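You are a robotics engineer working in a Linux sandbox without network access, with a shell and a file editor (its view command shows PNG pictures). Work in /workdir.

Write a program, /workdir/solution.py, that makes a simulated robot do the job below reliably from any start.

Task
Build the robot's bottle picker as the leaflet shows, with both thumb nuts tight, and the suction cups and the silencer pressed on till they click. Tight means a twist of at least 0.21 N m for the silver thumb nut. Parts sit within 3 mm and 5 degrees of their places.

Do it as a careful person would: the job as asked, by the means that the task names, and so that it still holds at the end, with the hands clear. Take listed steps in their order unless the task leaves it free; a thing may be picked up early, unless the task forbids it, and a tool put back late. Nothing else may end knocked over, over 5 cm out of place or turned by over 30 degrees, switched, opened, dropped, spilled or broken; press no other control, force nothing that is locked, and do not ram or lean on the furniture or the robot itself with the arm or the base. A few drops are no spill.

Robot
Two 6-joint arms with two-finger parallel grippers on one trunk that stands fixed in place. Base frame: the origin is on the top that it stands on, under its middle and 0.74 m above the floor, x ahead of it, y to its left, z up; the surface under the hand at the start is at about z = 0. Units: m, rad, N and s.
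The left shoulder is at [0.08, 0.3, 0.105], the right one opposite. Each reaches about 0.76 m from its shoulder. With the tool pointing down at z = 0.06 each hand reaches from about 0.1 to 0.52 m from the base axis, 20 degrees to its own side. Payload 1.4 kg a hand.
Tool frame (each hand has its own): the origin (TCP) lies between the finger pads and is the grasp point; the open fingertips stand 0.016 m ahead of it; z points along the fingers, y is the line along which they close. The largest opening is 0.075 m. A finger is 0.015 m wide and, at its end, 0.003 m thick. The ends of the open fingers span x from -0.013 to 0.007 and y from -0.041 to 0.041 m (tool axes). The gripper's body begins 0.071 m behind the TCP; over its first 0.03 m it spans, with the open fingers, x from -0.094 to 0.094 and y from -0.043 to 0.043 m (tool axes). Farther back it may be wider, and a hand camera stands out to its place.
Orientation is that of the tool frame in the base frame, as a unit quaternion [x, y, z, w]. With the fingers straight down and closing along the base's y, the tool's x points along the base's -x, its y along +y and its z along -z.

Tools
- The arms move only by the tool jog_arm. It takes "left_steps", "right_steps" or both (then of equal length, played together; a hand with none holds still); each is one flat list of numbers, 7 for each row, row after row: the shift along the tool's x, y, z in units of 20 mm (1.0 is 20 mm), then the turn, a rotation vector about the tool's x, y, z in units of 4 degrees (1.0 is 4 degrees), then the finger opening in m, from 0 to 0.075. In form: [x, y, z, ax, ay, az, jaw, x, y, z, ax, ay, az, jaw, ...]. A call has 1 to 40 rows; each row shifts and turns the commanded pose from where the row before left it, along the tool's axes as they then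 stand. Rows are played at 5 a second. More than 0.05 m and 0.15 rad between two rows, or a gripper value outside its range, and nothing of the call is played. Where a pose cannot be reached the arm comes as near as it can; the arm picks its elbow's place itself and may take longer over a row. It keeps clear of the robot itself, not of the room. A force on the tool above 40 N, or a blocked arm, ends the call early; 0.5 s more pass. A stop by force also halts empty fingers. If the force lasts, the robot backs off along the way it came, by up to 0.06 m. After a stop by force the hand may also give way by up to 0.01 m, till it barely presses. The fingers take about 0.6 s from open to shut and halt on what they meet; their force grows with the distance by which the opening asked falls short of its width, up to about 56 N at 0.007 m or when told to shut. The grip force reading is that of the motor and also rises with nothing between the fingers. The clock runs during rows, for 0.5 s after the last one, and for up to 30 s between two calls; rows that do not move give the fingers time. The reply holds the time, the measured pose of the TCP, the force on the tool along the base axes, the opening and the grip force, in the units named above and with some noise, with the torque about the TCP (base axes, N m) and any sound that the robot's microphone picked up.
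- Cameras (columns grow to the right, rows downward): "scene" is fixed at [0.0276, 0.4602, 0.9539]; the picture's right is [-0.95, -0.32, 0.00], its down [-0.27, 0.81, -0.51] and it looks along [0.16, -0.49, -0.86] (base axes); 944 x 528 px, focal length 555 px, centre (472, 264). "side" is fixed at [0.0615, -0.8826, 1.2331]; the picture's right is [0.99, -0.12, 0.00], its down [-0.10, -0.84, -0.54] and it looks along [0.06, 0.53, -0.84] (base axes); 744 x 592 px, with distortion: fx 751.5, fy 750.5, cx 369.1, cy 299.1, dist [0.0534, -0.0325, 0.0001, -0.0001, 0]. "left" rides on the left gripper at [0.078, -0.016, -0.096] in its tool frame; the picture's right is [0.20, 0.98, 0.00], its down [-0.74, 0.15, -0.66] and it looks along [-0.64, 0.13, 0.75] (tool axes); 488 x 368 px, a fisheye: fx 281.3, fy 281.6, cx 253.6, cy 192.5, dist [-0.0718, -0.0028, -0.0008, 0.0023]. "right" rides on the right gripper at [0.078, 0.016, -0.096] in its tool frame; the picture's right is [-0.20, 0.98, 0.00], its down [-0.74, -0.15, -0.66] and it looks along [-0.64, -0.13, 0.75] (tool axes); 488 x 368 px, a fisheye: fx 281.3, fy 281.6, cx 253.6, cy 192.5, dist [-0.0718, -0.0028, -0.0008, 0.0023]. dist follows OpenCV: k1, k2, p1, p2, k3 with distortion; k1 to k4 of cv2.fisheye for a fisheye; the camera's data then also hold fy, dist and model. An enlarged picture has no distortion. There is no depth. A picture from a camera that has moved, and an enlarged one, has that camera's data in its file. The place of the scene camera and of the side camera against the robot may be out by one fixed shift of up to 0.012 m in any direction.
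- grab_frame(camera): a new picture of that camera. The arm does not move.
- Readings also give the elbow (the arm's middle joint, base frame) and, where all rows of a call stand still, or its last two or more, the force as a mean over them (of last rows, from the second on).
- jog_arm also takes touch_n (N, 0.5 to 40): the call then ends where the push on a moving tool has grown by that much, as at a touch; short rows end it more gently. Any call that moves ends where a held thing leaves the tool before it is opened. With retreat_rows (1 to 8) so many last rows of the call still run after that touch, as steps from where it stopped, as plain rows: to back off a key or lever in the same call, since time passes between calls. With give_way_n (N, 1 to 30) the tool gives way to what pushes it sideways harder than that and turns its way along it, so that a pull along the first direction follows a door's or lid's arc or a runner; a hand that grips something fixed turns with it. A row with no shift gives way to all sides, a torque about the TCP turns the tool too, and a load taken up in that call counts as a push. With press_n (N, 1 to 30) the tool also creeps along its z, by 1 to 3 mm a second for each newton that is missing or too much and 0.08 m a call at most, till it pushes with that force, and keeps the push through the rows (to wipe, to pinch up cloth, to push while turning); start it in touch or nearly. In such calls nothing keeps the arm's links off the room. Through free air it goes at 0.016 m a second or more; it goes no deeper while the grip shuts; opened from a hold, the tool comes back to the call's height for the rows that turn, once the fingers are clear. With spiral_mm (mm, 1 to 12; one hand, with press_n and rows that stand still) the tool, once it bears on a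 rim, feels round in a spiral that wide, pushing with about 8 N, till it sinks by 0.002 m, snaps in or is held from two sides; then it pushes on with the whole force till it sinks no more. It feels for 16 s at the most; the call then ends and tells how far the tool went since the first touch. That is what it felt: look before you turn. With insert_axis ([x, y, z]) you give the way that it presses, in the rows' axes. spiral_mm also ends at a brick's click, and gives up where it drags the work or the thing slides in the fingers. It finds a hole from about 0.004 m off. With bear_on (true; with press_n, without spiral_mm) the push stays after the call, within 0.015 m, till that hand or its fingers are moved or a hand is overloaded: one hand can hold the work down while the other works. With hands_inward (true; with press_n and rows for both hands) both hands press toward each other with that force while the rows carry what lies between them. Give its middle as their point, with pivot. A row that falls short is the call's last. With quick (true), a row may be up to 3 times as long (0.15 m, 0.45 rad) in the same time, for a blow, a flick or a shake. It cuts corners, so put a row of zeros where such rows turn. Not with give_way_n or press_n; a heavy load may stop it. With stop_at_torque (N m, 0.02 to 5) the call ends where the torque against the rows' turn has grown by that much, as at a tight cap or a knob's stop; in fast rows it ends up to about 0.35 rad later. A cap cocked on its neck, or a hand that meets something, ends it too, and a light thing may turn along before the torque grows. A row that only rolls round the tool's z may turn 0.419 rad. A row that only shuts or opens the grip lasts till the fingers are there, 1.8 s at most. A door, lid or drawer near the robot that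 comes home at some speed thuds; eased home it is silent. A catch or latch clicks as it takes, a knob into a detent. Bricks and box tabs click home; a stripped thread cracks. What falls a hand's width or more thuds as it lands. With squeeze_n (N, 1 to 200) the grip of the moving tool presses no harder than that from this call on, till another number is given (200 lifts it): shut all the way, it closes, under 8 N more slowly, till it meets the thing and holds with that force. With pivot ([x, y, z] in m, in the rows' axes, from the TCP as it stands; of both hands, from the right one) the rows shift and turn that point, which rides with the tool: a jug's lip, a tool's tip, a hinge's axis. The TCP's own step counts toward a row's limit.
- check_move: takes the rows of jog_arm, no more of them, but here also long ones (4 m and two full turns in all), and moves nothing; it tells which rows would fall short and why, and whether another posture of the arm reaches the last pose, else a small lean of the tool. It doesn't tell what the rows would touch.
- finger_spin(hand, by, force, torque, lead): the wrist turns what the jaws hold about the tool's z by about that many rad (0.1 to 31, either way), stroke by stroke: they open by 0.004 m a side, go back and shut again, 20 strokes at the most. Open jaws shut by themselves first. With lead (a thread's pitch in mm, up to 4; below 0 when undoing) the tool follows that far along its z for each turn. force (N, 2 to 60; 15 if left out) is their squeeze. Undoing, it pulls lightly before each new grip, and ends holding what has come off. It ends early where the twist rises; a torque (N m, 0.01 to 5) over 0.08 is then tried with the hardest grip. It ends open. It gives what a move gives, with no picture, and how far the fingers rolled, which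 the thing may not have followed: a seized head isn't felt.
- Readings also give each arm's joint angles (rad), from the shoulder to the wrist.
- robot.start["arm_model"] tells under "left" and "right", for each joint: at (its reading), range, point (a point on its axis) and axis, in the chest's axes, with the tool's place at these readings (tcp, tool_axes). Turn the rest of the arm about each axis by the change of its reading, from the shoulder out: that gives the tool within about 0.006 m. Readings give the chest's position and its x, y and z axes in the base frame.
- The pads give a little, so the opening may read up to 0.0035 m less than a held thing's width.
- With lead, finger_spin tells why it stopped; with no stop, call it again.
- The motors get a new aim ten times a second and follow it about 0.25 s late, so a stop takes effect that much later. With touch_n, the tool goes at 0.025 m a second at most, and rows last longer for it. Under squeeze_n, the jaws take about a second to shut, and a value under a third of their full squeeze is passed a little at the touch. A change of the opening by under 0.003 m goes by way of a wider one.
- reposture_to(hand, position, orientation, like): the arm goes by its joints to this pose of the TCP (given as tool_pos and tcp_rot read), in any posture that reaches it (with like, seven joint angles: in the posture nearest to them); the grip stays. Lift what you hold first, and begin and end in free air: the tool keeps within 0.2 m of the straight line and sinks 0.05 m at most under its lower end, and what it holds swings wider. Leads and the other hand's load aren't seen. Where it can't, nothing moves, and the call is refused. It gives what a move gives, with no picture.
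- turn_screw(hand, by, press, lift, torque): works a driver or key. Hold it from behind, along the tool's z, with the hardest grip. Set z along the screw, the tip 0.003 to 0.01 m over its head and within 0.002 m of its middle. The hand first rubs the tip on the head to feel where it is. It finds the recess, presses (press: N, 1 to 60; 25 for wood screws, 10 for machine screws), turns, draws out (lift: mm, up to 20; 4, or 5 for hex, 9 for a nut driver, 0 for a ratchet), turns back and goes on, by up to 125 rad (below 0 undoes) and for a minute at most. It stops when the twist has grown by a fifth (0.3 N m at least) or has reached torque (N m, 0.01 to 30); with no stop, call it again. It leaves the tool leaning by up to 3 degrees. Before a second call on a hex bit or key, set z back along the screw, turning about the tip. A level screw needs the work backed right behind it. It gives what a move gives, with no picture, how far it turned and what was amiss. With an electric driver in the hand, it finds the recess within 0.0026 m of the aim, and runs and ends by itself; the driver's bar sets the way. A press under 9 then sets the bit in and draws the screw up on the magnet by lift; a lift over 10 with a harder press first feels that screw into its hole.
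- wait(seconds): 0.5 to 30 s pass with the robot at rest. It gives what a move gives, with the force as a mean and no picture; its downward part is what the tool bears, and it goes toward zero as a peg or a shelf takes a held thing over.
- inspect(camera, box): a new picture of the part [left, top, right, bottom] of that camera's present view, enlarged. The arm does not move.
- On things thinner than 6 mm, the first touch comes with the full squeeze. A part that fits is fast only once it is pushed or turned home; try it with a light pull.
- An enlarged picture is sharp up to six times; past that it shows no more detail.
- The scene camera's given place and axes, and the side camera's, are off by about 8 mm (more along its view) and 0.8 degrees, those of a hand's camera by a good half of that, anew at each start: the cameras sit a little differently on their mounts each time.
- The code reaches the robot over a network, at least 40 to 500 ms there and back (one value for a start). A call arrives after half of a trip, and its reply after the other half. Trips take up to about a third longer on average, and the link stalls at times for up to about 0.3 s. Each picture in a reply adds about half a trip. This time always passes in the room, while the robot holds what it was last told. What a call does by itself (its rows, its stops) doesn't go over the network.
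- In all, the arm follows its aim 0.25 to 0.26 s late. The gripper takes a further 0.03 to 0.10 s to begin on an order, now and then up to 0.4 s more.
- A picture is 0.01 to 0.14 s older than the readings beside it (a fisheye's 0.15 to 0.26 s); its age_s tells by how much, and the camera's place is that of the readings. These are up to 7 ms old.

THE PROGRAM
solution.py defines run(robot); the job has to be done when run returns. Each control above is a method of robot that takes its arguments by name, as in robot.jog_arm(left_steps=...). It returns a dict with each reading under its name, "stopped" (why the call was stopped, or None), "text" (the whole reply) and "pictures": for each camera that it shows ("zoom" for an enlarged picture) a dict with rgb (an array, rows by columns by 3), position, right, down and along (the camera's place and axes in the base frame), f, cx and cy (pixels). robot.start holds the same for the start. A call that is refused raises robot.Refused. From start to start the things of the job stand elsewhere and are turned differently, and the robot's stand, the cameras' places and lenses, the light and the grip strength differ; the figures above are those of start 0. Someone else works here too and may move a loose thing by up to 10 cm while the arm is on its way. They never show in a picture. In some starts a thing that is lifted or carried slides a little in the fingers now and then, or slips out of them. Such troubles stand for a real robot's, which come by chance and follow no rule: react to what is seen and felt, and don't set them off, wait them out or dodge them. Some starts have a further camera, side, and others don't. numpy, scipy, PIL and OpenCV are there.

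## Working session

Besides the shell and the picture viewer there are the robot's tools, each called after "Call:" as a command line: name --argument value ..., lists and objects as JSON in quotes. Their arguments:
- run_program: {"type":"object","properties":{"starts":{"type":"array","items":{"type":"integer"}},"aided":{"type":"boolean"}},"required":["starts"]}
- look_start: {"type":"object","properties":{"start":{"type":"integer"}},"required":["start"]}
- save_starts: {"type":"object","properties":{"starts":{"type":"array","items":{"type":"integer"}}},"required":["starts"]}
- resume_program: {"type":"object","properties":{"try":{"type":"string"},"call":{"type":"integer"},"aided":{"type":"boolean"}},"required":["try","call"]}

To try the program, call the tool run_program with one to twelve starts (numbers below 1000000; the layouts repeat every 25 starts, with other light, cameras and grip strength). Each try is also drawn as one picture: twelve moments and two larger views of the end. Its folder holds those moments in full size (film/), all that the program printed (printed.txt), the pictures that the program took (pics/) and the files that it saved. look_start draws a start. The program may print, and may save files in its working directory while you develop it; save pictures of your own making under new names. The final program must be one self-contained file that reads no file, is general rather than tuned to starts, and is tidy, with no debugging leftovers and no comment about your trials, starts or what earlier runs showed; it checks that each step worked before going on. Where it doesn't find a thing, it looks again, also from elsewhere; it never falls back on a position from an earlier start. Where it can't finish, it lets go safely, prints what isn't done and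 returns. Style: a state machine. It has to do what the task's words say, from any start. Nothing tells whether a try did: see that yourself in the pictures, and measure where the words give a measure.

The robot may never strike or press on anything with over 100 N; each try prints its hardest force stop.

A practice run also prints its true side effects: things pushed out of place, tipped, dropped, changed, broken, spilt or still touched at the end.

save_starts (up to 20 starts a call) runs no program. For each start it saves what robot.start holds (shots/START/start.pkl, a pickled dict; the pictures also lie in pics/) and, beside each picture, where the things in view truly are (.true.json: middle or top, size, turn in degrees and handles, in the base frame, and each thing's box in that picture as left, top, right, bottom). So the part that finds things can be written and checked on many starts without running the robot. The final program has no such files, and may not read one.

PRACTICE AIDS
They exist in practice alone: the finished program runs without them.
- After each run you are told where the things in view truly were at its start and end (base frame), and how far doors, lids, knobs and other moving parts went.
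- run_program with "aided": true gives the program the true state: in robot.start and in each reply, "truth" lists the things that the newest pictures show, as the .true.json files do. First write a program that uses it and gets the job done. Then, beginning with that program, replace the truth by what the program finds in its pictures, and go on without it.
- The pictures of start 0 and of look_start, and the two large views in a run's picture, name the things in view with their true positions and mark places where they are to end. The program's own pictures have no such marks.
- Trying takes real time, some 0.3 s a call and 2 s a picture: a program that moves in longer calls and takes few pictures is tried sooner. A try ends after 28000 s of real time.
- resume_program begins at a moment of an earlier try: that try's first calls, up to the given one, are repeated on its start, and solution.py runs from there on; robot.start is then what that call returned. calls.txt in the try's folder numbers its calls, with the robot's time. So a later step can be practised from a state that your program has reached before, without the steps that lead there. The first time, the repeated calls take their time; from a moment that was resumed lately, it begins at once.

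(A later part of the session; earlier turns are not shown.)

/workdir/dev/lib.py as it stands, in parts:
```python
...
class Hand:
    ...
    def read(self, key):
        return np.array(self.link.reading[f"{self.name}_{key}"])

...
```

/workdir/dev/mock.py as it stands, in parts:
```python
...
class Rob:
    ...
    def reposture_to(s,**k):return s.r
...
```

```bash
cd /workdir && cat src/f_plan.py
```

```text
# ------------------------------------------------------------------------------------------ planning
# Costs are in rough units of risk: one is about that of setting a part down and taking it up again.

Grasp = namedtuple("Grasp", "cost hand part T grip")
Route = namedtuple("Route", "cost state T aim")
ALL_ROUND = np.arange(0, 360, 15) * DEG
LEANS = np.array([0, 15, -15, 25, -25, 35, -35]) * DEG
OPEN_TO_TAKE, OPEN_TO_LEAVE = 0.016, 0.01
OVER, STAND_OFF = 0.023, 0.06


def cheapest(options):
    return min((option for option in options if option), key=lambda option: option[0], default=None)


def rate(hand, T, opening, solids, rise, roll=0.0):
    """The cost of working at a tool pose, together with that pose; None if it is out of reach or too tight."""
    margin, misgiving = min(hand.model.margin(T), hand.model.margin(shift(z=rise) @ T)), hand.misgiving(T)
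    if margin < 0.04 or misgiving > 6.5:
        return None
    points = gripper_points(opening)
    skin = hand.skin(T, points)
    gap = min(clearance(skin, solids), skin[2 * len(FINGER_POINTS):, 2].min() - 4 * MM,
              hand.elbow_room(T, points) + 3 * MM)
    if gap < 0:
        return None
    turned_by = abs(hand.model.angles(T)[5] - roll)
    return 2 * np.exp(-gap / 0.007) + 0.5 * np.exp(-margin / 0.12) + 0.06 * turned_by + misgiving, T


def grasps(world, hand, part):
    """The ways for a hand to take a part, the best first."""
    shape, solids, options = part.shape, world.solids(part), []
    axis = part.T[:3, 1 if shape is KEEPER else 2]
    grips, yaws = [shape.grip], np.arctan2(axis[1], axis[0]) + np.array([0, np.pi])
    skews = asides = [0]
    if abs(axis[2]) > UPRIGHT:
        grips, yaws = [shape.grip if part.upright else shape.low_grip], ALL_ROUND
    elif shape is not KEEPER:
        grips, skews, asides = [shape.low_grip, shape.grip], (0, 0.4, -0.4), (0, 0.005, -0.005)
    for grip, yaw, lean, skew, aside, shallower in itertools.product(grips, yaws, LEANS, skews, asides, (0, 0.004)):
        T, opening = tool_pose(apply(part.T, UP * grip.z), yaw + skew, lean), grip.width + OPEN_TO_TAKE
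        T = T @ shift(0, aside, -min(grip.ahead + shallower, 0.012))
        T[2, 3] += max(0, part.floor - apply(T, fingers_points(opening))[:, 2].min())
        rated = rate(hand, T, opening, solids, 0.025)
        if rated:
            awkward = 2.5 * abs(lean) + 4 * abs(skew) + 250 * abs(aside) + 300 * shallower
            options.append(Grasp(rated[0] + awkward, hand, part, T, grip))
    eyes = np.array([(grasp.T @ hand.model.mount)[:3, 3] + 0.04 * UP for grasp in options])
    return sorted((grasp._replace(cost=grasp.cost + 1.5 * blind)
                   for grasp, blind in zip(options, hidden(eyes, part.middle, solids))), key=lambda grasp: grasp.cost)


def followed(grasp, before):
    """The tool pose of a grasp after its part has moved a little from a pose; None if that is too far."""
    after, k = grasp.part.T, 1 if grasp.part.shape is KEEPER else 2
    old, new = (apply(P, UP * grasp.grip.z) for P in (before, after))
    turn = np.eye(3) if abs(before[2, k]) > UPRIGHT else swing(before[:3, k] * (1, 1, 0), after[:3, k] * (1, 1, 0))
    T = shift(*(new - old)) @ turned(grasp.T, turn, old)
    near = norm(new - old) < 0.012 and angle_between(before[:3, k], after[:3, k]) < 15 * DEG
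    return T if near and grasp.hand.model.margin(T) > 0.02 else None


def placing(world, hand, part, hold, place, rise):
    """The cost and the tool pose with which a hand best puts a part, held so, at a place."""
    solids, opening = world.solids(part), part.shape.grip.width + OPEN_TO_LEAVE
    return cheapest(rate(hand, place @ pose(rot_z(yaw)) @ inverse(hold), opening, solids, rise,
                         1.2 if part.shape is NUT else 0.0)
                    for yaw in ((0, np.pi) if part.shape is KEEPER else ALL_ROUND))


def slant(hold):
    """The angle between the fingers and the axis of the part in them."""
    return angle_between(hold[:3, 2], -UP)


def route_to_site(world, hand, part, hold):
    if slant(hold) > (6 if part.shape is NUT else 40) * DEG:
        return None
    placings = [(placing(world, hand, part, hold, site.T, site.entry + 0.005), site) for site in world.open_sites()]
    return cheapest(Route(rated[0] - hand.side * site.T[1, 3], "align", rated[1], site)
                    for rated, site in placings if rated)


def free_spots(world, part, hands):
    """Roomy places on the table in easy reach of all the hands, the best first."""
    spots = TABLE.top(0.02, 0.1)
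    stretch = np.max([abs(norm((spots - hand.model.foot[:3, 3])[:, :2]) - 0.3) for hand in hands], 0)
    spots, stretch = spots[stretch < 0.17], stretch[stretch < 0.17]
    room = np.min([solid.distance(spots + z * UP) for solid in world.solids(part) for z in (0.002, 0.02)], 0)
    cost = 2 * np.exp(-(room - part.shape.radius) / 0.02) + (stretch / 0.2) ** 2 + 1.5 * norm(spots)
    return [shift(*spots[k]) for k in np.argsort(cost)[:25] if room[k] > part.shape.radius + 0.008]


def route_to_table(world, hand, part, hold):
    """Where to stand a part so that one of the hands can take it on to a site."""
    if slant(hold) > 45 * DEG or part.shape is KEEPER:
        return None
    for taker in (hand, hand.other):
        if any(norm((site.T - taker.model.foot)[:2, 3]) < norm((site.T - taker.other.model.foot)[:2, 3]) + 0.03
               for site in world.open_sites()):
            for place in free_spots(world, part, (hand, taker)):
                rated = placing(world, hand, part, hold, place, 0.015)
                if rated and world.supposing(part, place, lambda: best_grasp(world, taker, part, route_to_site)):
                    return Route(rated[0] + 1, "set_down", rated[1], place)
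    return None


def route_to_other_hand(world, giver, part, hold):
    """Where to hold a part up so that the other hand can take it by its top."""
    taker, shape, solids = giver.other, part.shape, world.solids(part)
    if shape is KEEPER or apply(inverse(hold), UP * shape.low_grip.ahead)[2] > shape.low_grip.z + 0.008:
        return None
    fingers = gripper_points(shape.grip.width + OPEN_TO_TAKE)
    top = UP * (shape.grip.z + shape.grip.ahead + (0.15 if hold[0, 2] > 0 else 0.19) * shape.height)
    takes = [tool_pose(top, yaw + np.arctan2(hold[1, 1], hold[1, 0])) for yaw in ALL_ROUND]
    takes = [(clearance(apply(hold @ take, fingers), gripper_solids(shape.low_grip.width) + BODY_SOLIDS), take)
             for take in takes]
    between, options = (giver.model.foot[:3, 3] + taker.model.foot[:3, 3]) / 2 * (1, 1, 0), []
    for y, z, yaw, lean in itertools.product((-0.07, 0, 0.07), (0.17, 0.24), ALL_ROUND[::2], np.arange(-45, 91, 15) * DEG):
        A = tool_pose(between + (0.19, y, z), yaw, lean)
        margin = min(giver.model.margin(A), giver.model.margin(A @ shift(z=-STAND_OFF)))
        for gap, take in takes:
            if margin > 0.1 and gap > (0.5 if giver.held else 2) * MM:
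                B = A @ hold @ take
                least = min(margin, taker.model.margin(B), taker.model.margin(B @ shift(z=-STAND_OFF)))
                if least > 0.1:
                    cost = 2 + 2 * np.exp(-gap / 0.007) + np.exp(-least / 0.2) + 0.3 * max(A[2, 2], B[2, 2])
                    options.append(Route(cost + giver.misgiving(A), "hand_over", A, take))
    for route in sorted(options, key=lambda route: route.cost):
        A, B = route.T, route.T @ hold @ route.aim
        skins = [hand.skin(T @ shift(z=-back), fingers) for hand, T in ((giver, A), (taker, B)) for back in (0, STAND_OFF)]
        if (all(clearance(skin, solids) > 0.025 and skin[:, 2].min() > STEM.height + 0.02 for skin in skins)
                and clearance(taker.skin(B, BODY_POINTS), giver.body(A)) > 0.012):
            return route
    return None


def route_to_free_spot(world, hand, part, hold):
    """Where to lay a part down, at the resting tilt nearest to how it sits in the fingers, with room round it."""
    shape = part.shape
    if shape is KEEPER:
        rated = placing(world, hand, part, hold, KEEPER_REST, 0.02)
    else:
        held_at = np.arctan2(hold[0, 2], -hold[2, 2])
        T = tool_pose((0, 0, 0), 0, min(np.copysign([0, *shape.tilts], held_at) - held_at, key=abs))
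        x, y, z = apply(T @ hold, UP * shape.height / 2)
        T = shift(-x, -y, max(shape.resting(T @ hold) - z, -apply(T, FINGER_POINTS)[:, 2].min())) @ T
        opening, solids = shape.low_grip.width + OPEN_TO_LEAVE, world.solids(part)
        rated = cheapest(rate(hand, place @ pose(rot_z(yaw)) @ T, opening, solids, 0.03, np.pi / 2)
                         for place in free_spots(world, part, [hand])[:12:2] for yaw in ALL_ROUND)
    return rated and Route(rated[0] + 3, "lay_down", rated[1], None)


ROUTES = (route_to_site, route_to_table, route_to_other_hand, route_to_free_spot)


def best_grasp(world, hand, part, route_to):
    """The best of a hand's grasps of a part after which that kind of route is open; its cost includes the route's."""
    routes = {}
    for grasp in grasps(world, hand, part):
        hold = drawn_in(inverse(grasp.T) @ part.T, grasp.grip)
        kind = (grasp.grip, *hold[:3, 2].round(1))
        if kind not in routes:
            routes[kind] = route_to(world, hand, part, hold)
        if routes[kind] and hand.may_work_at(grasp.T, grasp.grip.width + OPEN_TO_TAKE, part.top + OVER - grasp.T[2, 3]):
            return grasp._replace(cost=grasp.cost + routes[kind].cost)
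    return None


def next_grasp(world, hands, parts, busy):
    """Which of the parts to take next, and how. The hand that is busy already is favoured."""
    for route_to in ROUTES:
        options = [grasp for part in parts for hand in hands if (grasp := best_grasp(world, hand, part, route_to))]
        if options:
            return min(options, key=lambda g: g.cost - 0.4 * (g.hand is busy) - g.hand.side * g.part.middle[1])
    return None
```

```bash
cd /workdir && cat src/g_job.py
```

```text
# --------------------------------------------------------------------------------- pressing and screwing

HUNT = np.array([(0, 0), (0, 0), (1.4, 0), (0, 1.4), (0, -1.4), (-1.4, 0)]) * MM
CLICK_FORCE = 22
LEAST_TWIST, GOOD_TWIST = 0.24, 0.36
THREAD_LEAD = 1.25 * MM / (2 * np.pi)
OPEN_TO_TURN = NUT.grip.width + 0.012


def lower_into(hand, site):
    """Lowers the held part. Where it lands on the rim, it is lifted and tried a little aside. Tells whether it is in."""
    def height():
        return (hand.T @ hand.hold - site.T)[2, 3]

    centred = shift(*(site.T - hand.T @ hand.hold)[:3, 3]) @ hand.T
    for attempt, (x, y) in enumerate(HUNT):
        if attempt:
            hand.move(shift(z=site.entry + 0.003 - height()) @ hand.goal, step=0.008, rest=2)
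            hand.settle(shift(x, y, site.entry + 0.003) @ centred, 0.6 * MM, 3)
        hand.feel(shift(z=(site.T - hand.goal @ hand.hold)[2, 3]) @ hand.goal, beyond=0.003, enough=site.caught)
        if hand.link.clicked or height() < site.caught:
            return True
        if height() > site.entry + 0.003:
            break
    return False


def press_on(hand):
    """Presses the held part down, a little harder at a time, till it has clicked. Tells whether it is fast."""
    start, idle = hand.goal, hand.read("force")[2]
    for _ in range(14):
        hand.move(shift(z=-0.002) @ hand.goal, rest=2)
        push = hand.read("force")[2] - idle
        dbg("press", hand.T[2, 3] / MM, push)
        if push > (7 if hand.link.clicked else CLICK_FORCE):
            break
    hand.move(shift(z=(hand.T - start)[2, 3]) @ start, rest=1)
    return hand.link.clicked or hand.feel(shift(z=0.012) @ hand.T, UP, touch=8) > 6 * MM


class Wrench:
    """A hand that holds a nut on its stud and turns it."""

    def __init__(self, hand, site, solids):
        self.hand, self.site, self.solids = hand, site, solids
        self.axis = (hand.T @ hand.hold)[:3, 3]

    def room(self, way):
        """The angle by which it can turn that way."""
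        angle, T = 0.0, shift(z=0.002) @ self.hand.goal
        while abs(angle) < 3.6 and rate(self.hand, turned(T, rot_z(angle + 0.1 * way), self.axis), OPEN_TO_TURN,
                                        self.solids, 0):
            angle += 0.1 * way
        return angle - 0.1 * way

    def turn(self, angle, sink=0.0, press=0.0, **options):
        """Turns about the stud, sinking as it goes, and by `press` more in the middle of the turn."""
        start, count = self.hand.goal, int(abs(angle) / 0.13) + 1
        return self.hand.move(*[shift(z=-sink * t - press * np.sin(np.pi * t)) @ turned(start, rot_z(angle * t), self.axis)
                                for t in np.arange(1, count + 1) / count], **options)

    def stroke(self):
        """Runs the nut down as far as the wrist goes. Tells whether it still runs free."""
        angle = self.room(-1)
        return not self.turn(angle, -angle * THREAD_LEAD, 2 * MM, stop_at_torque=0.25)

    def tighten(self, torque):
        """Turns on in small steps. Tells whether the twist has stayed above the torque."""
        hand, twists = self.hand, []
        while len(twists) < 24 and self.room(-1) < 0 and sum(twists[-3:]) < 3 * torque:
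            self.turn(-0.025, rest=2)
            twists.append(hand.read("ft_torque")[2])
        dbg("tighten", torque, twists)
        self.turn(rot_log(hand.T @ inverse(hand.goal))[2], rest=1)
        return sum(twists[-3:]) >= 3 * torque

    def regrip(self):
        """Opens, turns back and shuts again. Tells whether the nut is between the fingers."""
        hand, self.axis = self.hand, self.site.T[:3, 3]
        hand.move(jaw=OPEN_TO_TURN, rest=2)
        self.turn(self.room(1))
        position = self.axis + (NUT.grip.z + NUT.grip.ahead + 0.7 * MM) * UP
        hand.settle(pose(swing(hand.T[:3, 2], -UP) @ hand.T[:3, :3], position), 1.5 * MM, 1)
        hand.move(jaw=0, rest=2)
        return abs(hand.opening - NUT.grip.width) < 5 * MM


# ----------------------------------------------------------------------------------- the state machine

MOST_TROUBLES = 30


class Job:
    """Each state is a method that returns the name of the next state, or raises Trouble."""

    def __init__(self, robot):
        self.link, self.world = Link(robot), World()
        self.hands, self.hand, self.overview = [], None, None
        self.plan = self.part = self.site = None
        self.lost_at, self.searches, self.troubles = [], 0, 0

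    def run(self, state="find_fixture"):
        while state:
            dbg("STATE", state, self.hand and self.hand.name, self.link.reading["t"])
            snapshot(self, state)
            try:
                state = getattr(self, state)()
            except Trouble as trouble:
                print(f"{state}: {trouble}")
                dbg("TROUBLE", trouble)
                self.troubles += 1
                state = "recover" if self.troubles < MOST_TROUBLES else "finish"

    # Getting to know the cell

    def find_fixture(self):
        world, pictures = self.world, self.link.robot.start["pictures"]
        cameras = [camera for camera in ("scene", "side") if camera in pictures]
        for attempt, camera in enumerate(cameras * 3):
            view = View(pictures[camera]) if attempt < len(cameras) else self.link.picture(camera)
            fit = find_cell(view, world.landmarks)
            if fit.count > 200 and fit.support > 0.45:
                leaflet, fit = find_large(view, LEAFLET, LEAFLET_REST, 0.25)
                if fit.count > 70:
                    break
        else:
            print("The manifold bar or its leaflet is not to be seen.")
            return "finish"
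        world.leaflet.put(leaflet)
        base = levelled(view.T @ inverse(view.given))
        self.overview = camera, view.T
        self.hands = left, right = [Hand(self.link, name, base) for name in ("left", "right")]
        left.other, right.other = right, left
        world.add_robot(left.model.foot, right.model.foot)
        return "calibrate"

    def calibrate(self):
        for hand in self.hands:
            if len(hand.model.sightings) < 5:
                calibrate(self.world, self.use(hand))
        self.world.add_robot(*(hand.model.foot for hand in self.hands))
        dbg("feet", [untwist(hand.model.foot) / MM for hand in self.hands])
        return "search"

    def search(self):
        """Looks over the table, first where a part was last known, till all parts are found."""
        world, dismissed = self.world, [] if self.searches else list(self.lost_at)
        if self.searches == 2:
            world.parts = [part for part in world.parts if part not in world.loose(SMALL_PARTS)]
        places = TABLE.top(0.02, 0.03) + 0.008 * UP
        interest = np.exp(-norm((places - (self.lost_at or [0])[-1])[:, :2]) / 0.15) + 0.02
        posts = [post for hand in self.hands for post in lookouts(world, hand, places, 7 * self.searches)]
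        for _ in range(min(24, len(posts))):
            if world.missing():
                k = np.argmax([interest[seen].sum() * (2 if hand is self.hand else 1) for hand, _, seen in posts])
                hand, T, seen = posts.pop(k)
                travel(world, self.use(hand), T, jaw=0.012)
                observe(world, hand, 0.5 if self.searches else 0.8, dismissed)
                interest[seen] *= 0.1
        dbg("parts", [(p.shape.name[-4:], (p.middle / MM).astype(int).tolist()) for p in world.loose(SMALL_PARTS)])
        self.searches = self.searches + 1 if world.missing() else 0
        return "choose"

    # Deciding

    def choose(self):
        world, sites, self.plan = self.world, self.world.open_sites(), None
        for hand in self.hands:
            if hand.held:
                self.use(hand)
                self.plan = next(filter(None, (route(world, hand, hand.held, hand.hold) for route in ROUTES)), None)
                return self.plan.state if self.plan else "lay_down"
        if not sites or self.troubles >= MOST_TROUBLES:
            return "finish"
        parts = world.loose([sites[0].shape])
        if world.missing() and not (parts and self.searches):
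            return "search" if self.searches < 3 else "finish"
        self.plan = next_grasp(world, self.hands, parts, self.hand)
        if not self.plan:
            self.forget(*parts)
            raise Trouble(f"no hand can take the {sites[0].shape.name} as it lies")
        dbg("grasp", self.plan.hand.name, self.plan.cost, self.plan.part.middle / MM, self.plan.hand.model.angles(self.plan.T))
        return "fetch"

    # Handling parts

    def fetch(self):
        """Looks at the chosen part from close above, and takes it if it still is as the plan has it."""
        world, (_, hand, part, T, grip) = self.world, self.plan
        travel(world, self.use(hand), shift(z=part.top + 0.03 - T[2, 3]) @ T, jaw=grip.width + OPEN_TO_TAKE)
        shape, before = part.shape, part.T
        if not look_at(world, hand, part):
            self.plan = None
            self.forget(part)
            raise Trouble(f"the {shape.name} is not where it was")
        T = followed(self.plan, before)
        part.tries += 1
        if T is None or part.shape is not shape:
            self.troubles += part.tries > 4
            return "choose"
        hand.move(*straight_up(hand, T, part.top + OVER)[-1:], step=0.015, rest=2)
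        hand.resync(1)
        if hand.feel(T) > 4 * MM:
            raise Trouble(f"the fingers met something on their way down to the {shape.name}")
        hand.settle(T, 1.2 * MM, 1)
        close_on(hand, part, part.T, grip)
        self.site = next((site for site in world.open_sites() if site.holds(part.T, site.entry - 2 * MM)), None)
        return "choose" if not self.site else "screw" if shape is NUT else "seat"

    def set_down(self):
        """Stands the held part on the table, to be taken anew."""
        T = self.carry(self.plan.T, self.plan.aim, 0.018)
        if T is not None:
            if self.hand.feel(T, beyond=0.008, touch=4) > 0.014:
                raise Trouble("something is in the way on the table")
            self.let_go(levelled(self.hand.T @ self.hand.hold))
        return "choose"

    def lay_down(self):
        """Puts the held part on a free spot, however it sits in the fingers."""
        hand, part = self.hand, self.hand.held
        self.plan = route_to_free_spot(self.world, hand, part, hand.hold)
        if not self.plan:
            raise Trouble(f"there is no room to put the {part.shape.name} down")
        travel(self.world, hand, shift(z=0.03) @ self.plan.T)
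        hand.feel(self.plan.T, beyond=0.008, touch=4)
        self.troubles += 1
        self.let_go(hand.T @ hand.hold)
        return "choose"

    def hand_over(self):
        """One hand holds the part up, the other takes it by its top."""
        world, giver, taker, part = self.world, self.hand, self.hand.other, self.hand.held
        shape, before = part.shape, giver.hold
        travel(world, giver, self.plan.T)
        measure_hold(giver, giver.look(apply(giver.T @ giver.hold, UP * shape.height / 2), 0.11))
        if norm(apply(before, shape.points) - apply(giver.hold, shape.points)).max() > 0.008:
            return "choose"
        P = giver.T @ giver.hold
        T = P @ self.plan.aim
        travel(world, taker, T @ shift(z=-STAND_OFF), jaw=shape.grip.width + 0.03)
        try:
            for search, back in ((0.025, 0.036), (0.005, 0.032)):
                align_on(taker, shape, P, search)
                taker.settle(T @ shift(z=-back), MM, 2)
            taker.move(jaw=shape.grip.width + OPEN_TO_TAKE, rest=2)
            if taker.feel(T, T[:3, 2]) > 4 * MM:
                raise Trouble("the hands met too early")
            taker.settle(T, MM, 2)
            close_on(taker, part, P, shape.grip)
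        except Trouble:
            taker.move(T @ shift(z=-STAND_OFF), step=0.012)
            raise
        giver.held = None
        giver.move(jaw=giver.opening + OPEN_TO_TAKE, rest=3)
        giver.move(giver.goal @ shift(z=-STAND_OFF), step=0.012)
        return "choose"

    # Building

    def align(self):
        """Brings the held part just over its site."""
        self.site = site = self.plan.aim
        T = self.carry(self.plan.T, site.T, site.entry + 0.013)
        if T is None:
            return "choose"
        self.hand.settle(shift(z=site.entry + 0.004) @ T, (0.9 if site.shape is KEEPER else 0.6) * MM)
        return "seat"

    def seat(self):
        """Lowers the held part into its site, and presses it on where it has to click."""
        hand, site, self.link.clicked = self.hand, self.site, False
        if not lower_into(hand, site):
            raise Trouble(f"the {site.name} does not go down")
        if site.shape is NUT:
            return "screw"
        if site.shape in (CUP, SILENCER):
            site.fast = press_on(hand)
            if not site.fast:
                raise Trouble(f"the {site.name} did not click")
        self.let_go(site.T)
        return "check"

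    def screw(self):
        """Runs the nut down its stud stroke by stroke and draws it tight."""
        hand, site = self.hand, self.site
        wrench, friction, twist_wanted = Wrench(hand, site, self.world.solids()), [0.05], GOOD_TWIST
        for _ in range(20):
            if wrench.stroke():
                friction.append(hand.read("ft_torque")[2])
                dbg("stroke", (hand.T - site.T)[:3, 3] / MM, hand.read("force"), hand.read("ft_torque"))
            elif wrench.tighten(twist_wanted + np.median(friction)):
                site.fast = True
                break
            else:
                twist_wanted = max(LEAST_TWIST, twist_wanted - 0.03)
            if not wrench.regrip():
                break
        self.let_go(site.T)
        return "check"

    def check(self):
        """Looks whether the part that was just left sits in its site."""
        world, hand, site, part = self.world, self.hand, self.site, self.part
        for turn in (0.0, 0.7, -1.4):
            T = ease(hand, turned(hand.goal, rot_z(turn)))
            if turn and T is not None:
                with contextlib.suppress(Trouble):
                    travel(world, hand, T)
            seen = look_at_site(world, hand, site, part)
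            if seen is not None:
                part.put(seen)
                if site.holds(seen, 3 * MM):
                    break
        if part.T is site.T and not site.fast:
            self.forget(part)
            raise Trouble(f"the {site.name} is not seen in its place")
        if not site.holds(part.T, 3 * MM) or not (site.fast or site.shape in (STEM, KEEPER)):
            site.fast = False
            raise Trouble(f"the {site.name} is not home")
        part.put(site.T)
        site.done, part.state = True, "fitted"
        return "choose"

    def recover(self):
        """Notes the pose at which a step went wrong, and finds out what the hands still hold."""
        world, plan, self.plan = self.world, self.plan, None
        if plan:
            self.hand.failed_poses.append(plan.T)
        for hand in self.hands:
            hand.halt()
        for hand in self.hands:
            if hand.held:
                hand.move(jaw=0, rest=3, watch=False)
            if hand.held and hand.opening < EMPTY:
                P, self.hand = hand.T @ hand.hold, hand
                self.site = next((site for site in world.open_sites() if norm((P - site.T)[:2, 3]) < 0.015), None)
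                self.let_go(self.site.T if self.site else P)
                if self.site:
                    return "check"
                self.forget(self.part)
        return "choose" if all(len(hand.model.sightings) >= 3 for hand in self.hands) else "calibrate"

    def finish(self):
        """Puts down whatever is still held, takes the hands clear and reports."""
        for self.hand in sorted(self.hands, key=lambda hand: hand is not self.hand):
            try:
                if self.hand.held:
                    self.lay_down()
                park(self.world, self.hand)
            except Trouble as trouble:
                print(f"finish: {trouble}")
        undone = [site.name for site in self.world.sites if not site.done]
        print("Not done: " + "; ".join(undone) if undone else "The bottle picker is built.")

    # Steps that several states share

    def use(self, hand):
        """Makes a hand the busy one, and takes the other out of its way."""
        self.hand = hand
        park(self.world, hand.other)
        return hand

    def forget(self, *parts):
        """Gives up what was believed about parts, so that they are looked for."""
        for part in parts:
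            if part.shape is KEEPER:
                for hand in self.hands:
                    park(self.world, hand)
                view = self.link.picture(self.overview[0])
                view.T = self.overview[1]
                part.put(max((find_large(view, KEEPER, shift(z=z) @ levelled(part.T), 0.15) for z in (0, 0.012, 0.05)),
                             key=lambda result: result[1].count)[0])
            else:
                self.world.parts.remove(part)
                self.lost_at.append(part.middle)
                self.searches = 0

    def carry(self, planned, place, height):
        """Brings the held part over a place and looks at both.

        Returns the tool pose that puts it there, or None if it has shifted so far that the plan is void.
        """
        world, hand, shape = self.world, self.hand, self.hand.held.shape
        travel(world, hand, shift(z=height) @ planned)
        middle = apply(hand.T @ hand.hold, UP * shape.height * 0.3)
        if not measure_hold(hand, sight(world, hand) if shape is KEEPER else sight(world, hand, middle, 0.12)):
            self.lay_down()
            raise Trouble(f"the {shape.name} was not seen in the fingers")
        P = hand.T @ hand.hold
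        rotation = rot_z(0 if P[0, 0] > 0 else np.pi) if shape is KEEPER else levelled(P)[:3, :3]
        T = pose(rotation, place[:3, 3]) @ inverse(hand.hold)
        change = untwist(inverse(planned) @ T)
        return T if norm(change[:3]) < 5 * DEG and norm(change[3:]) < 6 * MM else None

    def let_go(self, P):
        """Leaves the held part at pose P and lifts the fingers clear of it."""
        hand, self.part = self.hand, self.hand.held
        hand.held, self.part.state = None, "loose"
        self.part.put(P)
        hand.move(jaw=max(hand.opening + 2 * MM, self.part.shape.grip.width) + OPEN_TO_LEAVE, rest=3)
        hand.move(*straight_up(hand, hand.goal, self.part.top + OVER + 5 * MM), step=0.015, rest=2)


def run(robot):
    Job(robot).run()
```

```bash
cd /workdir && cat dev/replay.py dev/mock.py dev/mock2.sh dev/build.py dev/ed.py
```

```text
"""replay.py hold|look runs...: runs the present code on the logged pictures"""
from off import *
import lib,collections
NM={'cup stem':'cup stem','suction cup':'suction cup','silver thumb nut':'thumb nut','exhaust silencer':'silencer','keeper plate':'keeper plate'}
def events(run,kinds,states):
    LL=load(run);L={x[0]:x for x in LL};S=[(n,s) for n,s,_ in load(run,'snap.pkl')];fs=files(run);idx=[n for n,name,*_ in LL if name in('grab_frame','inspect')]
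    B=inverse(cell_truth(L[0][3]['truth'])) if 'truth' in L[0][3] else None;done=set()
    for n,tag,kw in load(run,'keep.pkl'):
        n0,s=[x for x in S if x[0]<n][-1]
        if kw.get('kind') in kinds and s in states and n not in done:
            done.add(n);j=job_at(run,n0,s);j.link.reading=[d for k,_,_,d,*_ in LL if k<=n and 'left_tool_pos' in d][-1]
            h=[h for h in j.hands if h.name==L[n][2]['camera']][0];v=view(fs[idx.index(n)]);v.T=kw['T'];h.trim=np.eye(4);h.trim=v.T@inverse(h.T@h.model.mount)
            def err(sh,P,n=n):
                m=apply(P,UP*sh.height/2);return min((((apply(B,t['centre'])-m)*1e3,angle_between(P[:3,2],UP)/DEG-t['tilt']) for t in L[n][3].get('truth',[]) if NM.get(t['name'])==sh.name),key=lambda x:norm(x[0]),default=(np.ones(3)*99,0))
            yield n,j,h,v,kw,err
if __name__=='__main__':
  R=collections.defaultdict(list);got={};lib.keep=lambda tag,**k:got.update({k.get('kind'):k})
  for run in [os.path.basename(r) for a in sys.argv[2:] for r in sorted(glob.glob('/workdir/runs/'+a+('*' if '_' not in a else '')))]:
    if sys.argv[1]=='hold':
        for n,j,h,v,kw,err in events(run,('hold',),('align','set_down','hand_over')):
            sh=h.held.shape;t=time.time();measure_hold(h,v);e,a=err(sh,got['hold']['P']);e0,a0=err(sh,kw['P']);R[sh.name].append((got['hold']['score'],*(h.T[:3,:3].T@e),a,time.time()-t))
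            if norm(e-e0)>.7 or abs(a)>3:print(run[4:],n,sh.name,'old %.2f'%kw['score'],e0.round(1),round(a0),'new %.2f'%got['hold']['score'],e.round(1),round(a))
    else:
        for n,j,h,v,kw,err in events(run,('identify','keeper','track'),('fetch',)):
            p=j.plan.part;sh=p.shape;t=time.time();ok=look_at(j.world,h,p);e,a=err(p.shape,p.T);et,_=err(sh,got['track']['P']);sc=got['track']['score']
            if ok:R[sh.name].append((sc,*(h.T[:3,:3].T@e),a,time.time()-t))
            if not ok or norm(e)>3.5 or sc<sh.least_match:print(run[4:],n,sh.name,ok,'track %.2f'%sc,et.round(),'final',e.round(),round(a))
  for k,v in R.items():
    v=np.array(v);print(k,len(v),'mean',v.mean(0).round(2),'sd',v.std(0).round(2))
"""kinematic mock: planner and state logic on saved or random layouts. mock.py [-v] start..."""
from off import *
import lib,collections,traceback
SH={'cup stem':STEM,'suction cup':CUP,'silver thumb nut':NUT,'exhaust silencer':SILENCER}
LEAF={0:(152,35,0),1:(172,10,-35),2:(160,-42,85),3:(172,-7,-38),4:(163,-31,-33),5:(105,-60,0),6:(178,-3,5),7:(171,-59,27),8:(178,-21,16),9:(156,-40,15),10:(164,21,-28),11:(153,28,115)}
class Rob:
    class Refused(Exception):pass
    def __init__(s,start):s.start=start;s.r={k:v for k,v in start.items() if k!='pictures'};s.r['text']='';s.r['stopped']=None;s.n=0
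    def reposture_to(s,**k):return s.r
    def jog_arm(s,**k):
        s.n+=1;r=s.r=dict(s.r)
        for h in('left','right'):
            if h+'_steps' in k:
                T=pose(Rotation.from_quat(r[h+'_tcp_rot']).as_matrix(),r[h+'_tool_pos']);rows=np.reshape(k[h+'_steps'],(-1,7))
                for x in rows:
                    assert norm(x[:3])*.02<=.05 and norm(x[3:6])*4*DEG<=.15;T=T@twist(np.r_[x[3:6]*4*DEG,x[:3]*.02])
                r[h+'_tcp_rot']=Rotation.from_matrix(T[:3,:3]).as_quat();r[h+'_tool_pos']=T[:3,3];r['t']+=len(rows)*.2+.8
                if x[6]>0: r[h+'_width']=x[6]
        return r
def layout(st):
    s=pickle.load(open(f'/workdir/shots/{st%12}/start.pkl','rb'));tr={}
    for f in glob.glob(f'/workdir/shots/{st%12}/pics/*.true.json'):
        j=json.load(open(f));j=j if isinstance(j,list) else j.get('things',j)
        for t in j: tr[(t['name'],tuple(t['centre']))]=t
    B=inverse(cell_truth(list(tr.values())));P=[];rng=np.random.default_rng(st)
    if st>=12: B=B@shift(*rng.uniform(-.025,.025,2),0)
    w=World();x,y,a=LEAF[st%12];L=pose(rot_z(a*MM),(x*MM,y*MM,0));w.leaflet.put(L);w.add_robot(*[B@shift(.06,y,0) for y in(.3,-.3)])
    for t in tr.values():
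        if t['name'] in SH:
            sh=SH[t['name']];c=apply(inverse(cell_truth(list(tr.values()))),t['centre']);tilt=t['tilt']*DEG*(t['tilt']>8)
            for k in range(200):
                if st>=12: tilt=rng.choice(sh.tilts)*(rng.random()<.15);c=c+np.r_[rng.normal(0,.012,2),0]
                R=rot_z(rng.uniform(0,7))@rot_y(tilt);T=pose(R,(*c[:2],sh.resting(R) if st>=12 or k>100 else c[2]))@shift(z=-sh.height/2)
                if clearance(apply(T,sh.points),w.solids())>(-.001 if st<12 else .003):break
            w.parts.append(Part(sh,T));P.append((sh,T))
    return s,B,L,P
def random_layout(st):
    s=pickle.load(open('/workdir/shots/0/start.pkl','rb'));rng=np.random.default_rng(st)
    B=inverse(shift(rng.choice([.335]*6+[.285]),rng.choice([-.25,-.25,-.2,-.15,-.15,-.15,-.05,-.05,-.05,.05,.15,.25]),0))
    w=World();L=pose(rot_z(rng.uniform(-.1,.1)),(rng.choice([rng.uniform(.1,.18),.17,.16]),rng.uniform(-.06,.06),0));w.leaflet.put(L);w.add_robot(*[B@shift(.06,y,0) for y in(.3,-.3)]);P=[]
    feet=[GUARDED_FOOT.at(B@shift(.06,y,.105)) for y in(.3,-.3)]
    for sh,n in SMALL_PARTS.items():
        for k in range(n):
            tilt=(sh.tilts[0]*(sh is STEM and rng.random()<.12)) if st<2000 else rng.choice(sh.tilts)*(rng.random()<.3)
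            while True:
                c=np.array([rng.uniform(-.3,.24),rng.uniform(*{STEM:(-.15,.48),CUP:(-.5,0)}.get(sh,(-.45,.45))),0])
                r=min(norm(c-apply(B,(.06,y,0))) for y in(.3,-.3));R=rot_z(rng.uniform(0,7))@rot_y(tilt);T=pose(R,(*c[:2],sh.resting(R)))@shift(z=-sh.height/2);pts=apply(T,sh.points)
                if .112<r<.55 and norm(c-B[:3,3])>.1 and c[0]-B[0,3]>0 and clearance(pts,w.solids())>.004 and clearance(pts,w.leaflet.solids+feet)>.02 and min(so.distance(pts*(1,1,0)+.02*UP).min() for so in w.solids())>.002 and all(norm((c-apply(T2,UP*s2.height/2))[:2])-sh.radius-s2.radius>.022 for s2,T2 in P):break
            w.parts.append(Part(sh,T));P.append((sh,T))
    return s,B,L,P
class MJ(Job):
    def find_fixture(s):
        s.world.leaflet.put(s.L);s.hands=l,r=[Hand(s.link,n,s.B) for n in('left','right')];l.other,r.other=r,l;s.world.add_robot(*[h.model.foot for h in s.hands])
        for h in s.hands:h.model.sightings=[0]*6
        for sh,T in s.P:s.world.parts.append(Part(sh,T))
        return 'choose'
    def search(s):
        for p in s.gone:
            print('   STUCK',p.shape.name,(p.middle*1e3).round(),'tilt',round(np.arccos(np.clip(p.T[2,2],-1,1))/DEG),'yaw',round(np.arctan2(p.T[1,2],p.T[0,2])/DEG),'r',[round(float(norm((p.T-h.model.base)[:2,3])),2) for h in s.hands],'grasps',[len(list(grasps(s.world,h,p))) for h in s.hands],'gap',round(clearance(apply(p.T,p.shape.points),s.world.solids())*1e3))
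            site=s.world.open_sites()[0];site.done=True;p.put(site.T);p.state='fitted';s.world.parts.append(p)
        return 'choose' 
    def forget(s,*p):s.gone=p;Job.forget(s,*p)
    def screw(s):s.site.fast=True;s.let_go(s.site.T);return 'check'
lib.sight=lambda *a:None;lib.measure_hold=lambda *a:True;lib.locate_part=lambda v,sh,T,*a:(T,None);lib.match=lambda *a:1
_co=lib.close_on
def co(hand,part,P,grip):hand.link.robot.r[hand.name+'_width']=grip.width-.0015;_co(hand,part,P,grip)
lib.close_on=co;lib.look_at=lambda *a:True;lib.press_on=lambda h:True;lib.look_at_site=lambda w,h,site,p:site.T.copy()
class V:T=np.eye(4)
Hand.look=lambda *a:V();lib.sight=Hand.look
if __name__=='__main__':
  for st in [int(a) for a in sys.argv[1:] if a!='-v']:
    s,B,L,P=(layout if st<100 else random_layout)(st);r=Rob(s);j=MJ(r);j.B,j.L,j.P=B,L,P;C=collections.Counter();t=time.time();leans=[]
    def d(*a):
        if a[0]=='STATE':
            C[a[1]]+=1
            if a[1]=='align' and slant(j.hand.hold)>.1:leans.append(j.hand.held.shape.name[-3:]+str(round(slant(j.hand.hold)/DEG)))
        if '-v' in sys.argv and a[0] in('STATE','grasp'):print(*a)
    lib.dbg=d;lib.print=lambda t:('built' in t or 'as it lies' in t) or print(t[:150])
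    try:j.run()
    except Exception:print(traceback.format_exc(-2)[-400:])
    print(st,'calls',r.n,'t %d cpu %d'%(r.r['t'],time.time()-t),{k:v for k,v in C.items() if k in('set_down','hand_over','recover','lay_down')},leans,flush=True)
#!/bin/bash
cd /workdir/dev; printf '%s\n' "$@" | OMP_NUM_THREADS=1 xargs -P2 -I{} sh -c 'python3 mock.py {} 2>&1 | uniq -c | tail -8 | cut -c5-230'
"""build.py [files...]: core + harness + experiment files;  build.py dev: whole program with harness;  build.py final"""
import sys,glob,re,ast
src=sorted(glob.glob('/workdir/src/*.py'));a=sys.argv[1:]
text='\n\n'.join(open(f).read() for f in src)
if a==['final']:
    lines=text.split('\n');drop=set()
    for n in ast.walk(ast.parse(text)):
        if isinstance(n,ast.Expr) and isinstance(n.value,ast.Call) and getattr(n.value.func,'id','') in('dbg','keep','snapshot'):drop|=set(range(n.lineno-1,n.end_lineno))
    out='\n'.join(l for i,l in enumerate(lines) if i not in drop)
else:
    out=text+open('/workdir/dev/devlog.py').read()+''.join('\n'+open('/workdir/'+f).read() for f in a if f.endswith('.py'))+'\n_run=run\ndef run(robot): _run(Logged(robot))\n'
    for r in [x[7:].split(':') for x in a if x.startswith('resume=')]:
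        out+='def _run(robot):\n    job=Job(robot);n,state=restore(job,%r,%s,%r);job.run(state)\n'%(r[0],r[1],(r[2:] or [None])[0])
open('/workdir/dev/lib.py','w').write(text+'\nnp.set_printoptions(precision=2,suppress=True,linewidth=200)\ndef dbg(*a):pass\ndef keep(*a,**k):pass\ndef snapshot(*a):pass\n')
if a!=['lib']:
    G={};code=compile(out,'solution.py','exec');exec(code,G)
    import dis,builtins
    def walk(c):
        for i in dis.get_instructions(c):
            if i.opname=='LOAD_GLOBAL' and i.argval not in G and not hasattr(builtins,i.argval): print('UNDEFINED',i.argval,'in',c.co_name)
        for k in c.co_consts:
            if hasattr(k,'co_code'): walk(k)
    walk(code);open('/workdir/solution.py','w').write(out)
def sub(f,a,b):
    f='/workdir/src/'+f+'.py';s=open(f).read();assert s.count(a)==1,(f,a[:50],s.count(a));open(f,'w').write(s.replace(a,b))
def between(f,a,b,new):
    f='/workdir/src/'+f+'.py';s=open(f).read();assert s.count(a)==1,(f,a,s.count(a));i=s.index(a);j=s.index(b,i+1) if b else len(s);open(f,'w').write(s[:i]+new+s[j:])
```

```bash
cd /workdir && python3 - <<'E'
s=open('dev/replay.py').read()
s=s.replace("p=j.plan.part;sh=p.shape;t=time.time();ok=","h.look=lambda *a:v;lib.sight=lambda *a:v;p=j.plan.part;sh=p.shape;t=time.time();ok=")
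open('dev/replay.py','w').write(s)
s=open('dev/mock.py').read()
s=s.replace("    def reposture_to(s,**k):return s.r\n","    def reposture_to(s,**k):return s.r\n    def check_move(s,**k):return {'text':'all rows fine'}\n")
open('dev/mock.py','w').write(s)
E
python3 dev/build.py dev && cd dev && time timeout 560 python3 replay.py look 014 2>&1 | tail -50
```

```text
start10 276 thumb nut False track 0.05 [  4. -72.  -2.] final [  4. -72.  -2.] 0
start2 153 cup stem True track 0.45 [-2.  0. -1.] final [-2.  0. -1.] 0
start2 161 cup stem True track 0.48 [-2.  0. -1.] final [-2.  0. -1.] 0
start2 188 cup stem True track 0.33 [-0.  1.  0.] final [-2. -0. -0.] 1
start2 250 thumb nut True track 0.52 [-0. -2. -0.] final [-0. -2. -0.] 0
start2 463 suction cup False track 0.00 [ 28. -65.   1.] final [ 28. -65.   1.] -1
start3 670 suction cup False track 0.00 [58. 31.  3.] final [54. 34.  3.] 0
start5 176 thumb nut True track 0.76 [-1.  3. -2.] final [-1.  3. -2.] 1
start5 248 thumb nut False track 0.07 [65. 74. -2.] final [58. 79. -1.] 0
start5 270 thumb nut True track 0.54 [-0. -2. -2.] final [-0. -2. -2.] 0
start5 371 suction cup True track 0.90 [-1.  3.  1.] final [-1.  3.  1.] 1
start6 105 cup stem True track 0.77 [-6. -9. -3.] final [-6. -9. -3.] 2
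start6 193 cup stem True track 0.38 [-3.  2.  3.] final [-1.  2.  2.] 1
start7 395 suction cup False track 0.00 [-13. -58.   2.] final [-19. -68.   1.] 0
start8 695 suction cup False track 0.00 [-87. -18.   1.] final [-87. -18.   1.] 0
cup stem 70 mean [ 0.77  0.48 -0.1   0.83  0.35  0.55] sd [0.14 0.92 1.47 0.92 0.24 0.61]
keeper plate 11 mean [ 0.9   0.01 -0.08  0.15  0.84  0.06] sd [0.02 0.32 0.13 0.35 0.14 0.01]
thumb nut 22 mean [ 0.7   0.44 -0.12  0.49  0.59  0.68] sd [0.09 1.05 1.   0.81 0.35 0.59]
silencer 9 mean [ 0.85 -0.26 -0.49  0.55  0.72  0.41] sd [0.04 0.82 1.07 0.4  0.45 0.49]
suction cup 66 mean [ 0.91  1.05 -0.4  -1.13  0.38  0.3 ] sd [0.03 0.87 0.76 0.74 0.19 0.27]
real	2m1.757s
user	1m55.944s
sys	0m0.864s
```

```bash
cd /workdir/dev && (timeout 500 python3 replay.py hold 014 2>&1 | tail -12) ; cat seatev.py; timeout 200 python3 seatev.py 014 | tail -30
```

```text
start8 634 suction cup old 0.71 [-0.6 -1.  -4.3] -20 new 0.87 [-0.8 -1.  -0.4] 0
start8 642 suction cup old 0.70 [ 0.9 -0.7 -4.6] -20 new 0.89 [ 0.9 -0.7 -0.9] 0
start8 649 suction cup old 0.71 [ 1.3 -0.6 -4.1] -20 new 0.89 [ 1.3 -0.8 -0.2] -1
start8 657 suction cup old 0.71 [ 0.9  0.5 -4.5] -19 new 0.89 [ 0.9  0.5 -0.7] 0
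start8 664 suction cup old 0.68 [ 0.8 -1.1 -4.9] -20 new 0.88 [ 1.  -1.  -0.4] 0
start8 671 suction cup old 0.68 [ 2.  -0.4 -5.4] -20 new 0.89 [ 2.1 -0.3 -1.2] 0
start8 678 suction cup old 0.72 [ 0.5  0.1 -4.9] -19 new 0.86 [ 0.2  0.  -0.2] 0
cup stem 71 mean [ 0.75  0.73 -0.14 -0.18  0.13  0.12] sd [0.07 0.5  0.46 0.55 0.34 0.13]
keeper plate 10 mean [ 0.88 -0.18 -0.01 -0.56  0.22  0.07] sd [0.03 0.49 0.36 0.49 0.39 0.  ]
thumb nut 20 mean [ 0.68  0.23  0.08  0.3  -0.29  0.63] sd [0.05 0.94 0.54 0.61 0.65 0.36]
silencer 10 mean [ 0.73  0.64 -0.08 -0.79  0.42  0.21] sd [0.03 0.66 0.4  0.93 1.22 0.2 ]
suction cup 74 mean [ 0.86  0.64  0.07 -0.12 -0.03  0.32] sd [0.03 0.62 0.46 0.77 0.37 0.43]
"""each alignment: slant, believed and true error of the part just before it is lowered, outcome"""
from off import *
NM={'cup stem':'cup stem','suction cup':'suction cup','silver thumb nut':'thumb nut','exhaust silencer':'silencer','keeper plate':'keeper plate'}
rows=[]
for run in [os.path.basename(r) for a in sys.argv[1:] if a!='-a' for r in sorted(glob.glob('/workdir/runs/'+a+'*'))]:
    L={x[0]:x for x in load(run)};S=[(n,s) for n,s,_ in load(run,'snap.pkl')];B=inverse(cell_truth(L[0][3]['truth'])) if 'truth' in L[0][3] else None
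    for k,(n,s) in enumerate(S):
        if s=='seat' and S[k-1][1]=='align':
            j=job_at(run,n,'seat');h=j.hand;P=h.T@h.hold;sh=j.site.shape;m=apply(P,UP*sh.height/2)
            e,tilt=min((((apply(B,t['centre'])-m)*1e3,t['tilt']) for t in L[n][3].get('truth',[]) if NM.get(t['name'])==sh.name),key=lambda x:norm(x[0]),default=(np.zeros(3),0))
            spiral=any('spiral_mm' in L[i][2] for i in range(n+1,S[k+1][0]+1) if i in L)
            bad=S[k+1][1]=='recover';sl=slant(h.hold)/DEG
            rows.append((sl,bad,spiral,norm(e[:2])))
            if bad or spiral or sl>20 or norm(e[:2])>1.5 or '-a' in sys.argv: print(run[4:],n,h.name[0],j.site.name[-22:],'slant %d'%sl,'believed',((P-j.site.T)[:3,3]*1e3).round(1),'true-bel',e.round(1),'tilt',tilt,'calls',S[k+1][0]-n,'SPIRAL'*spiral,'FAIL'*bad)
a=np.array(rows,float)
for lo,hi in((0,8),(8,20),(20,30),(30,50)):
    b=a[(a[:,0]>=lo)&(a[:,0]<hi)];print(lo,hi,len(b),'fail',b[:,1].sum(),'spiral',b[:,2].sum())
start5 156 r cup stem at y = -75 mm slant 25 believed [-0.2  0.  16.1] true-bel [-1.8 -0.1  0.8] tilt 0 calls 3  
start5 277 r humb nut at y = 175 mm slant 0 believed [ 0.1 -0.2 12. ] true-bel [-1.1  1.2 -1. ] tilt 1 calls 1  
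start5 348 r silencer at y = 0 mm slant 0 believed [ 0.  -0.2 14.4] true-bel [-1.   1.3  0.9] tilt 1 calls 6  
start5 394 r tion cup at y = -25 mm slant 0 believed [ 0.1  0.2 13.2] true-bel [-0.  -2.1  0.1] tilt 0 calls 6  
start5 456 r tion cup at y = 125 mm slant 25 believed [ 0.2  0.8 13.8] true-bel [ 0.9 -0.7  0.5] tilt 0 calls 7  
start6 74 l cup stem at y = 125 mm slant 0 believed [-0.  -0.2 17.7] true-bel [ 0.   0.  -0.9] tilt 0 calls 5 SPIRAL FAIL
start6 438 r tion cup at y = -75 mm slant 0 believed [-0.1 -0.3 13.3] true-bel [ 0.1 -1.7  0. ] tilt 0 calls 6  
start6 513 r ction cup at y = 75 mm slant 25 believed [-0.6 -0.4 12.7] true-bel [ 1.6 -0.7  0.7] tilt 0 calls 10  
start6 536 r ction cup at y = 25 mm slant 14 believed [ 0.6 -0.1 12.6] true-bel [-1.6  0.   0.7] tilt 1 calls 6  
start7 117 l cup stem at y = 25 mm slant 0 believed [ 0.7 -0.7 17.3] true-bel [-0.6  1.8 -0.4] tilt 0 calls 3  
start7 162 l up stem at y = -125 mm slant 34 believed [ 0.5 -0.4 17. ] true-bel [-0.4  1.3 -0.1] tilt 0 calls 3  
start7 178 l eper plate at y = 0 mm slant 0 believed [-0.1 -0.5 40.8] true-bel [1.1 1.5 0.2] tilt 0 calls 3  
start7 194 r umb nut at y = -175 mm slant 0 believed [ 1.1  0.2 13.2] true-bel [ 1.  -1.2 -0.2] tilt 1 calls 1  
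start7 413 l ction cup at y = 75 mm slant 0 believed [ 0.5 -0.1 12.7] true-bel [0.5 2.1 0.7] tilt 0 calls 6  
start7 444 r tion cup at y = -25 mm slant 25 believed [-0.1  0.2 13.2] true-bel [-0.9 -0.1  0.2] tilt 0 calls 9  
start8 112 l cup stem at y = 25 mm slant 0 believed [-1.6 -0.8 17.1] true-bel [-0.5  0.8 -0.3] tilt 0 calls 5 SPIRAL FAIL
start8 126 l cup stem at y = -25 mm slant 0 believed [ 0.3  0.4 17.3] true-bel [-0.3 -0.5  0.6] tilt 0 calls 5 SPIRAL FAIL
start8 139 l cup stem at y = -75 mm slant 0 believed [-0.1  0.3 16.9] true-bel [-0.9 -0.3  1. ] tilt 0 calls 5 SPIRAL FAIL
start8 198 l cup stem at y = -75 mm slant 24 believed [ 0.6  0.5 16.5] true-bel [-0.7 -0.4 -0.6] tilt 0 calls 3  
start8 296 r umb nut at y = -175 mm slant 0 believed [-0.2  1.3 12.5] true-bel [ 1.2 -1.3  0.5] tilt 0 calls 1  
start8 461 l silencer at y = 0 mm slant 2 believed [-0.5  0.  14.1] true-bel [-1.5  0.1  2.2] tilt 2 calls 6  
start8 560 r ion cup at y = -125 mm slant 25 believed [-0.1  0.2 13.3] true-bel [ 0.1 -1.1  0.1] tilt 0 calls 6  
start8 580 l tion cup at y = -75 mm slant 35 believed [ 1.3  0.5 13.4] true-bel [1.7 0.5 3. ] tilt 20 calls 5 SPIRAL FAIL
start8 714 l tion cup at y = -75 mm slant 9 believed [ 0.9  0.4 13.4] true-bel [ 0.1 -2.4  0.9] tilt 0 calls 6  
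start9 91 l cup stem at y = 75 mm slant 0 believed [-0.1  0.4 17.4] true-bel [-1.7 -0.3  0.4] tilt 0 calls 3  
start9 168 r cup stem at y = -75 mm slant 0 believed [ 0.1 -0.4 16.3] true-bel [-1.  -1.6  0.5] tilt 0 calls 3  
0 8 134 fail 5.0 spiral 6.0
8 20 11 fail 0.0 spiral 0.0
20 30 7 fail 0.0 spiral 0.0
30 50 7 fail 2.0 spiral 2.0
```

```bash
cd /workdir && time dev/mock2.sh $(seq 0 11)
```

```text
  1 0 calls 154 t 416 cpu 26 {} ['tem15', 'cer15']
  1 1 calls 152 t 419 cpu 28 {} ['tem15']
  1 2 calls 158 t 421 cpu 26 {'hand_over': 1} ['cup15']
  1 3 calls 161 t 428 cpu 30 {'hand_over': 1} ['tem39', 'cer35', 'cup15', 'cup15']
  1 4 calls 148 t 385 cpu 21 {} ['tem15', 'cer15']
  1 5 calls 152 t 419 cpu 22 {} ['tem15', 'tem35', 'cup15', 'cup15', 'cup15']
  1 6 calls 162 t 435 cpu 23 {'set_down': 1} ['tem15', 'cup15']
  1 7 calls 151 t 391 cpu 19 {} ['tem25', 'cup15', 'cup25']
  1 8 calls 150 t 392 cpu 21 {} ['tem25', 'cup25', 'cup35']
  1 9 calls 180 t 463 cpu 28 {'lay_down': 1, 'hand_over': 1, 'set_down': 1} ['cer15', 'cup15', 'cup15']
  1 10 calls 162 t 440 cpu 22 {'hand_over': 1} ['tem15', 'cer35', 'cup35']
  1 11 calls 151 t 407 cpu 20 {} ['tem15', 'cer15', 'cup15']
real	2m34.136s
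user	4m46.257s
sys	0m0.943s
```

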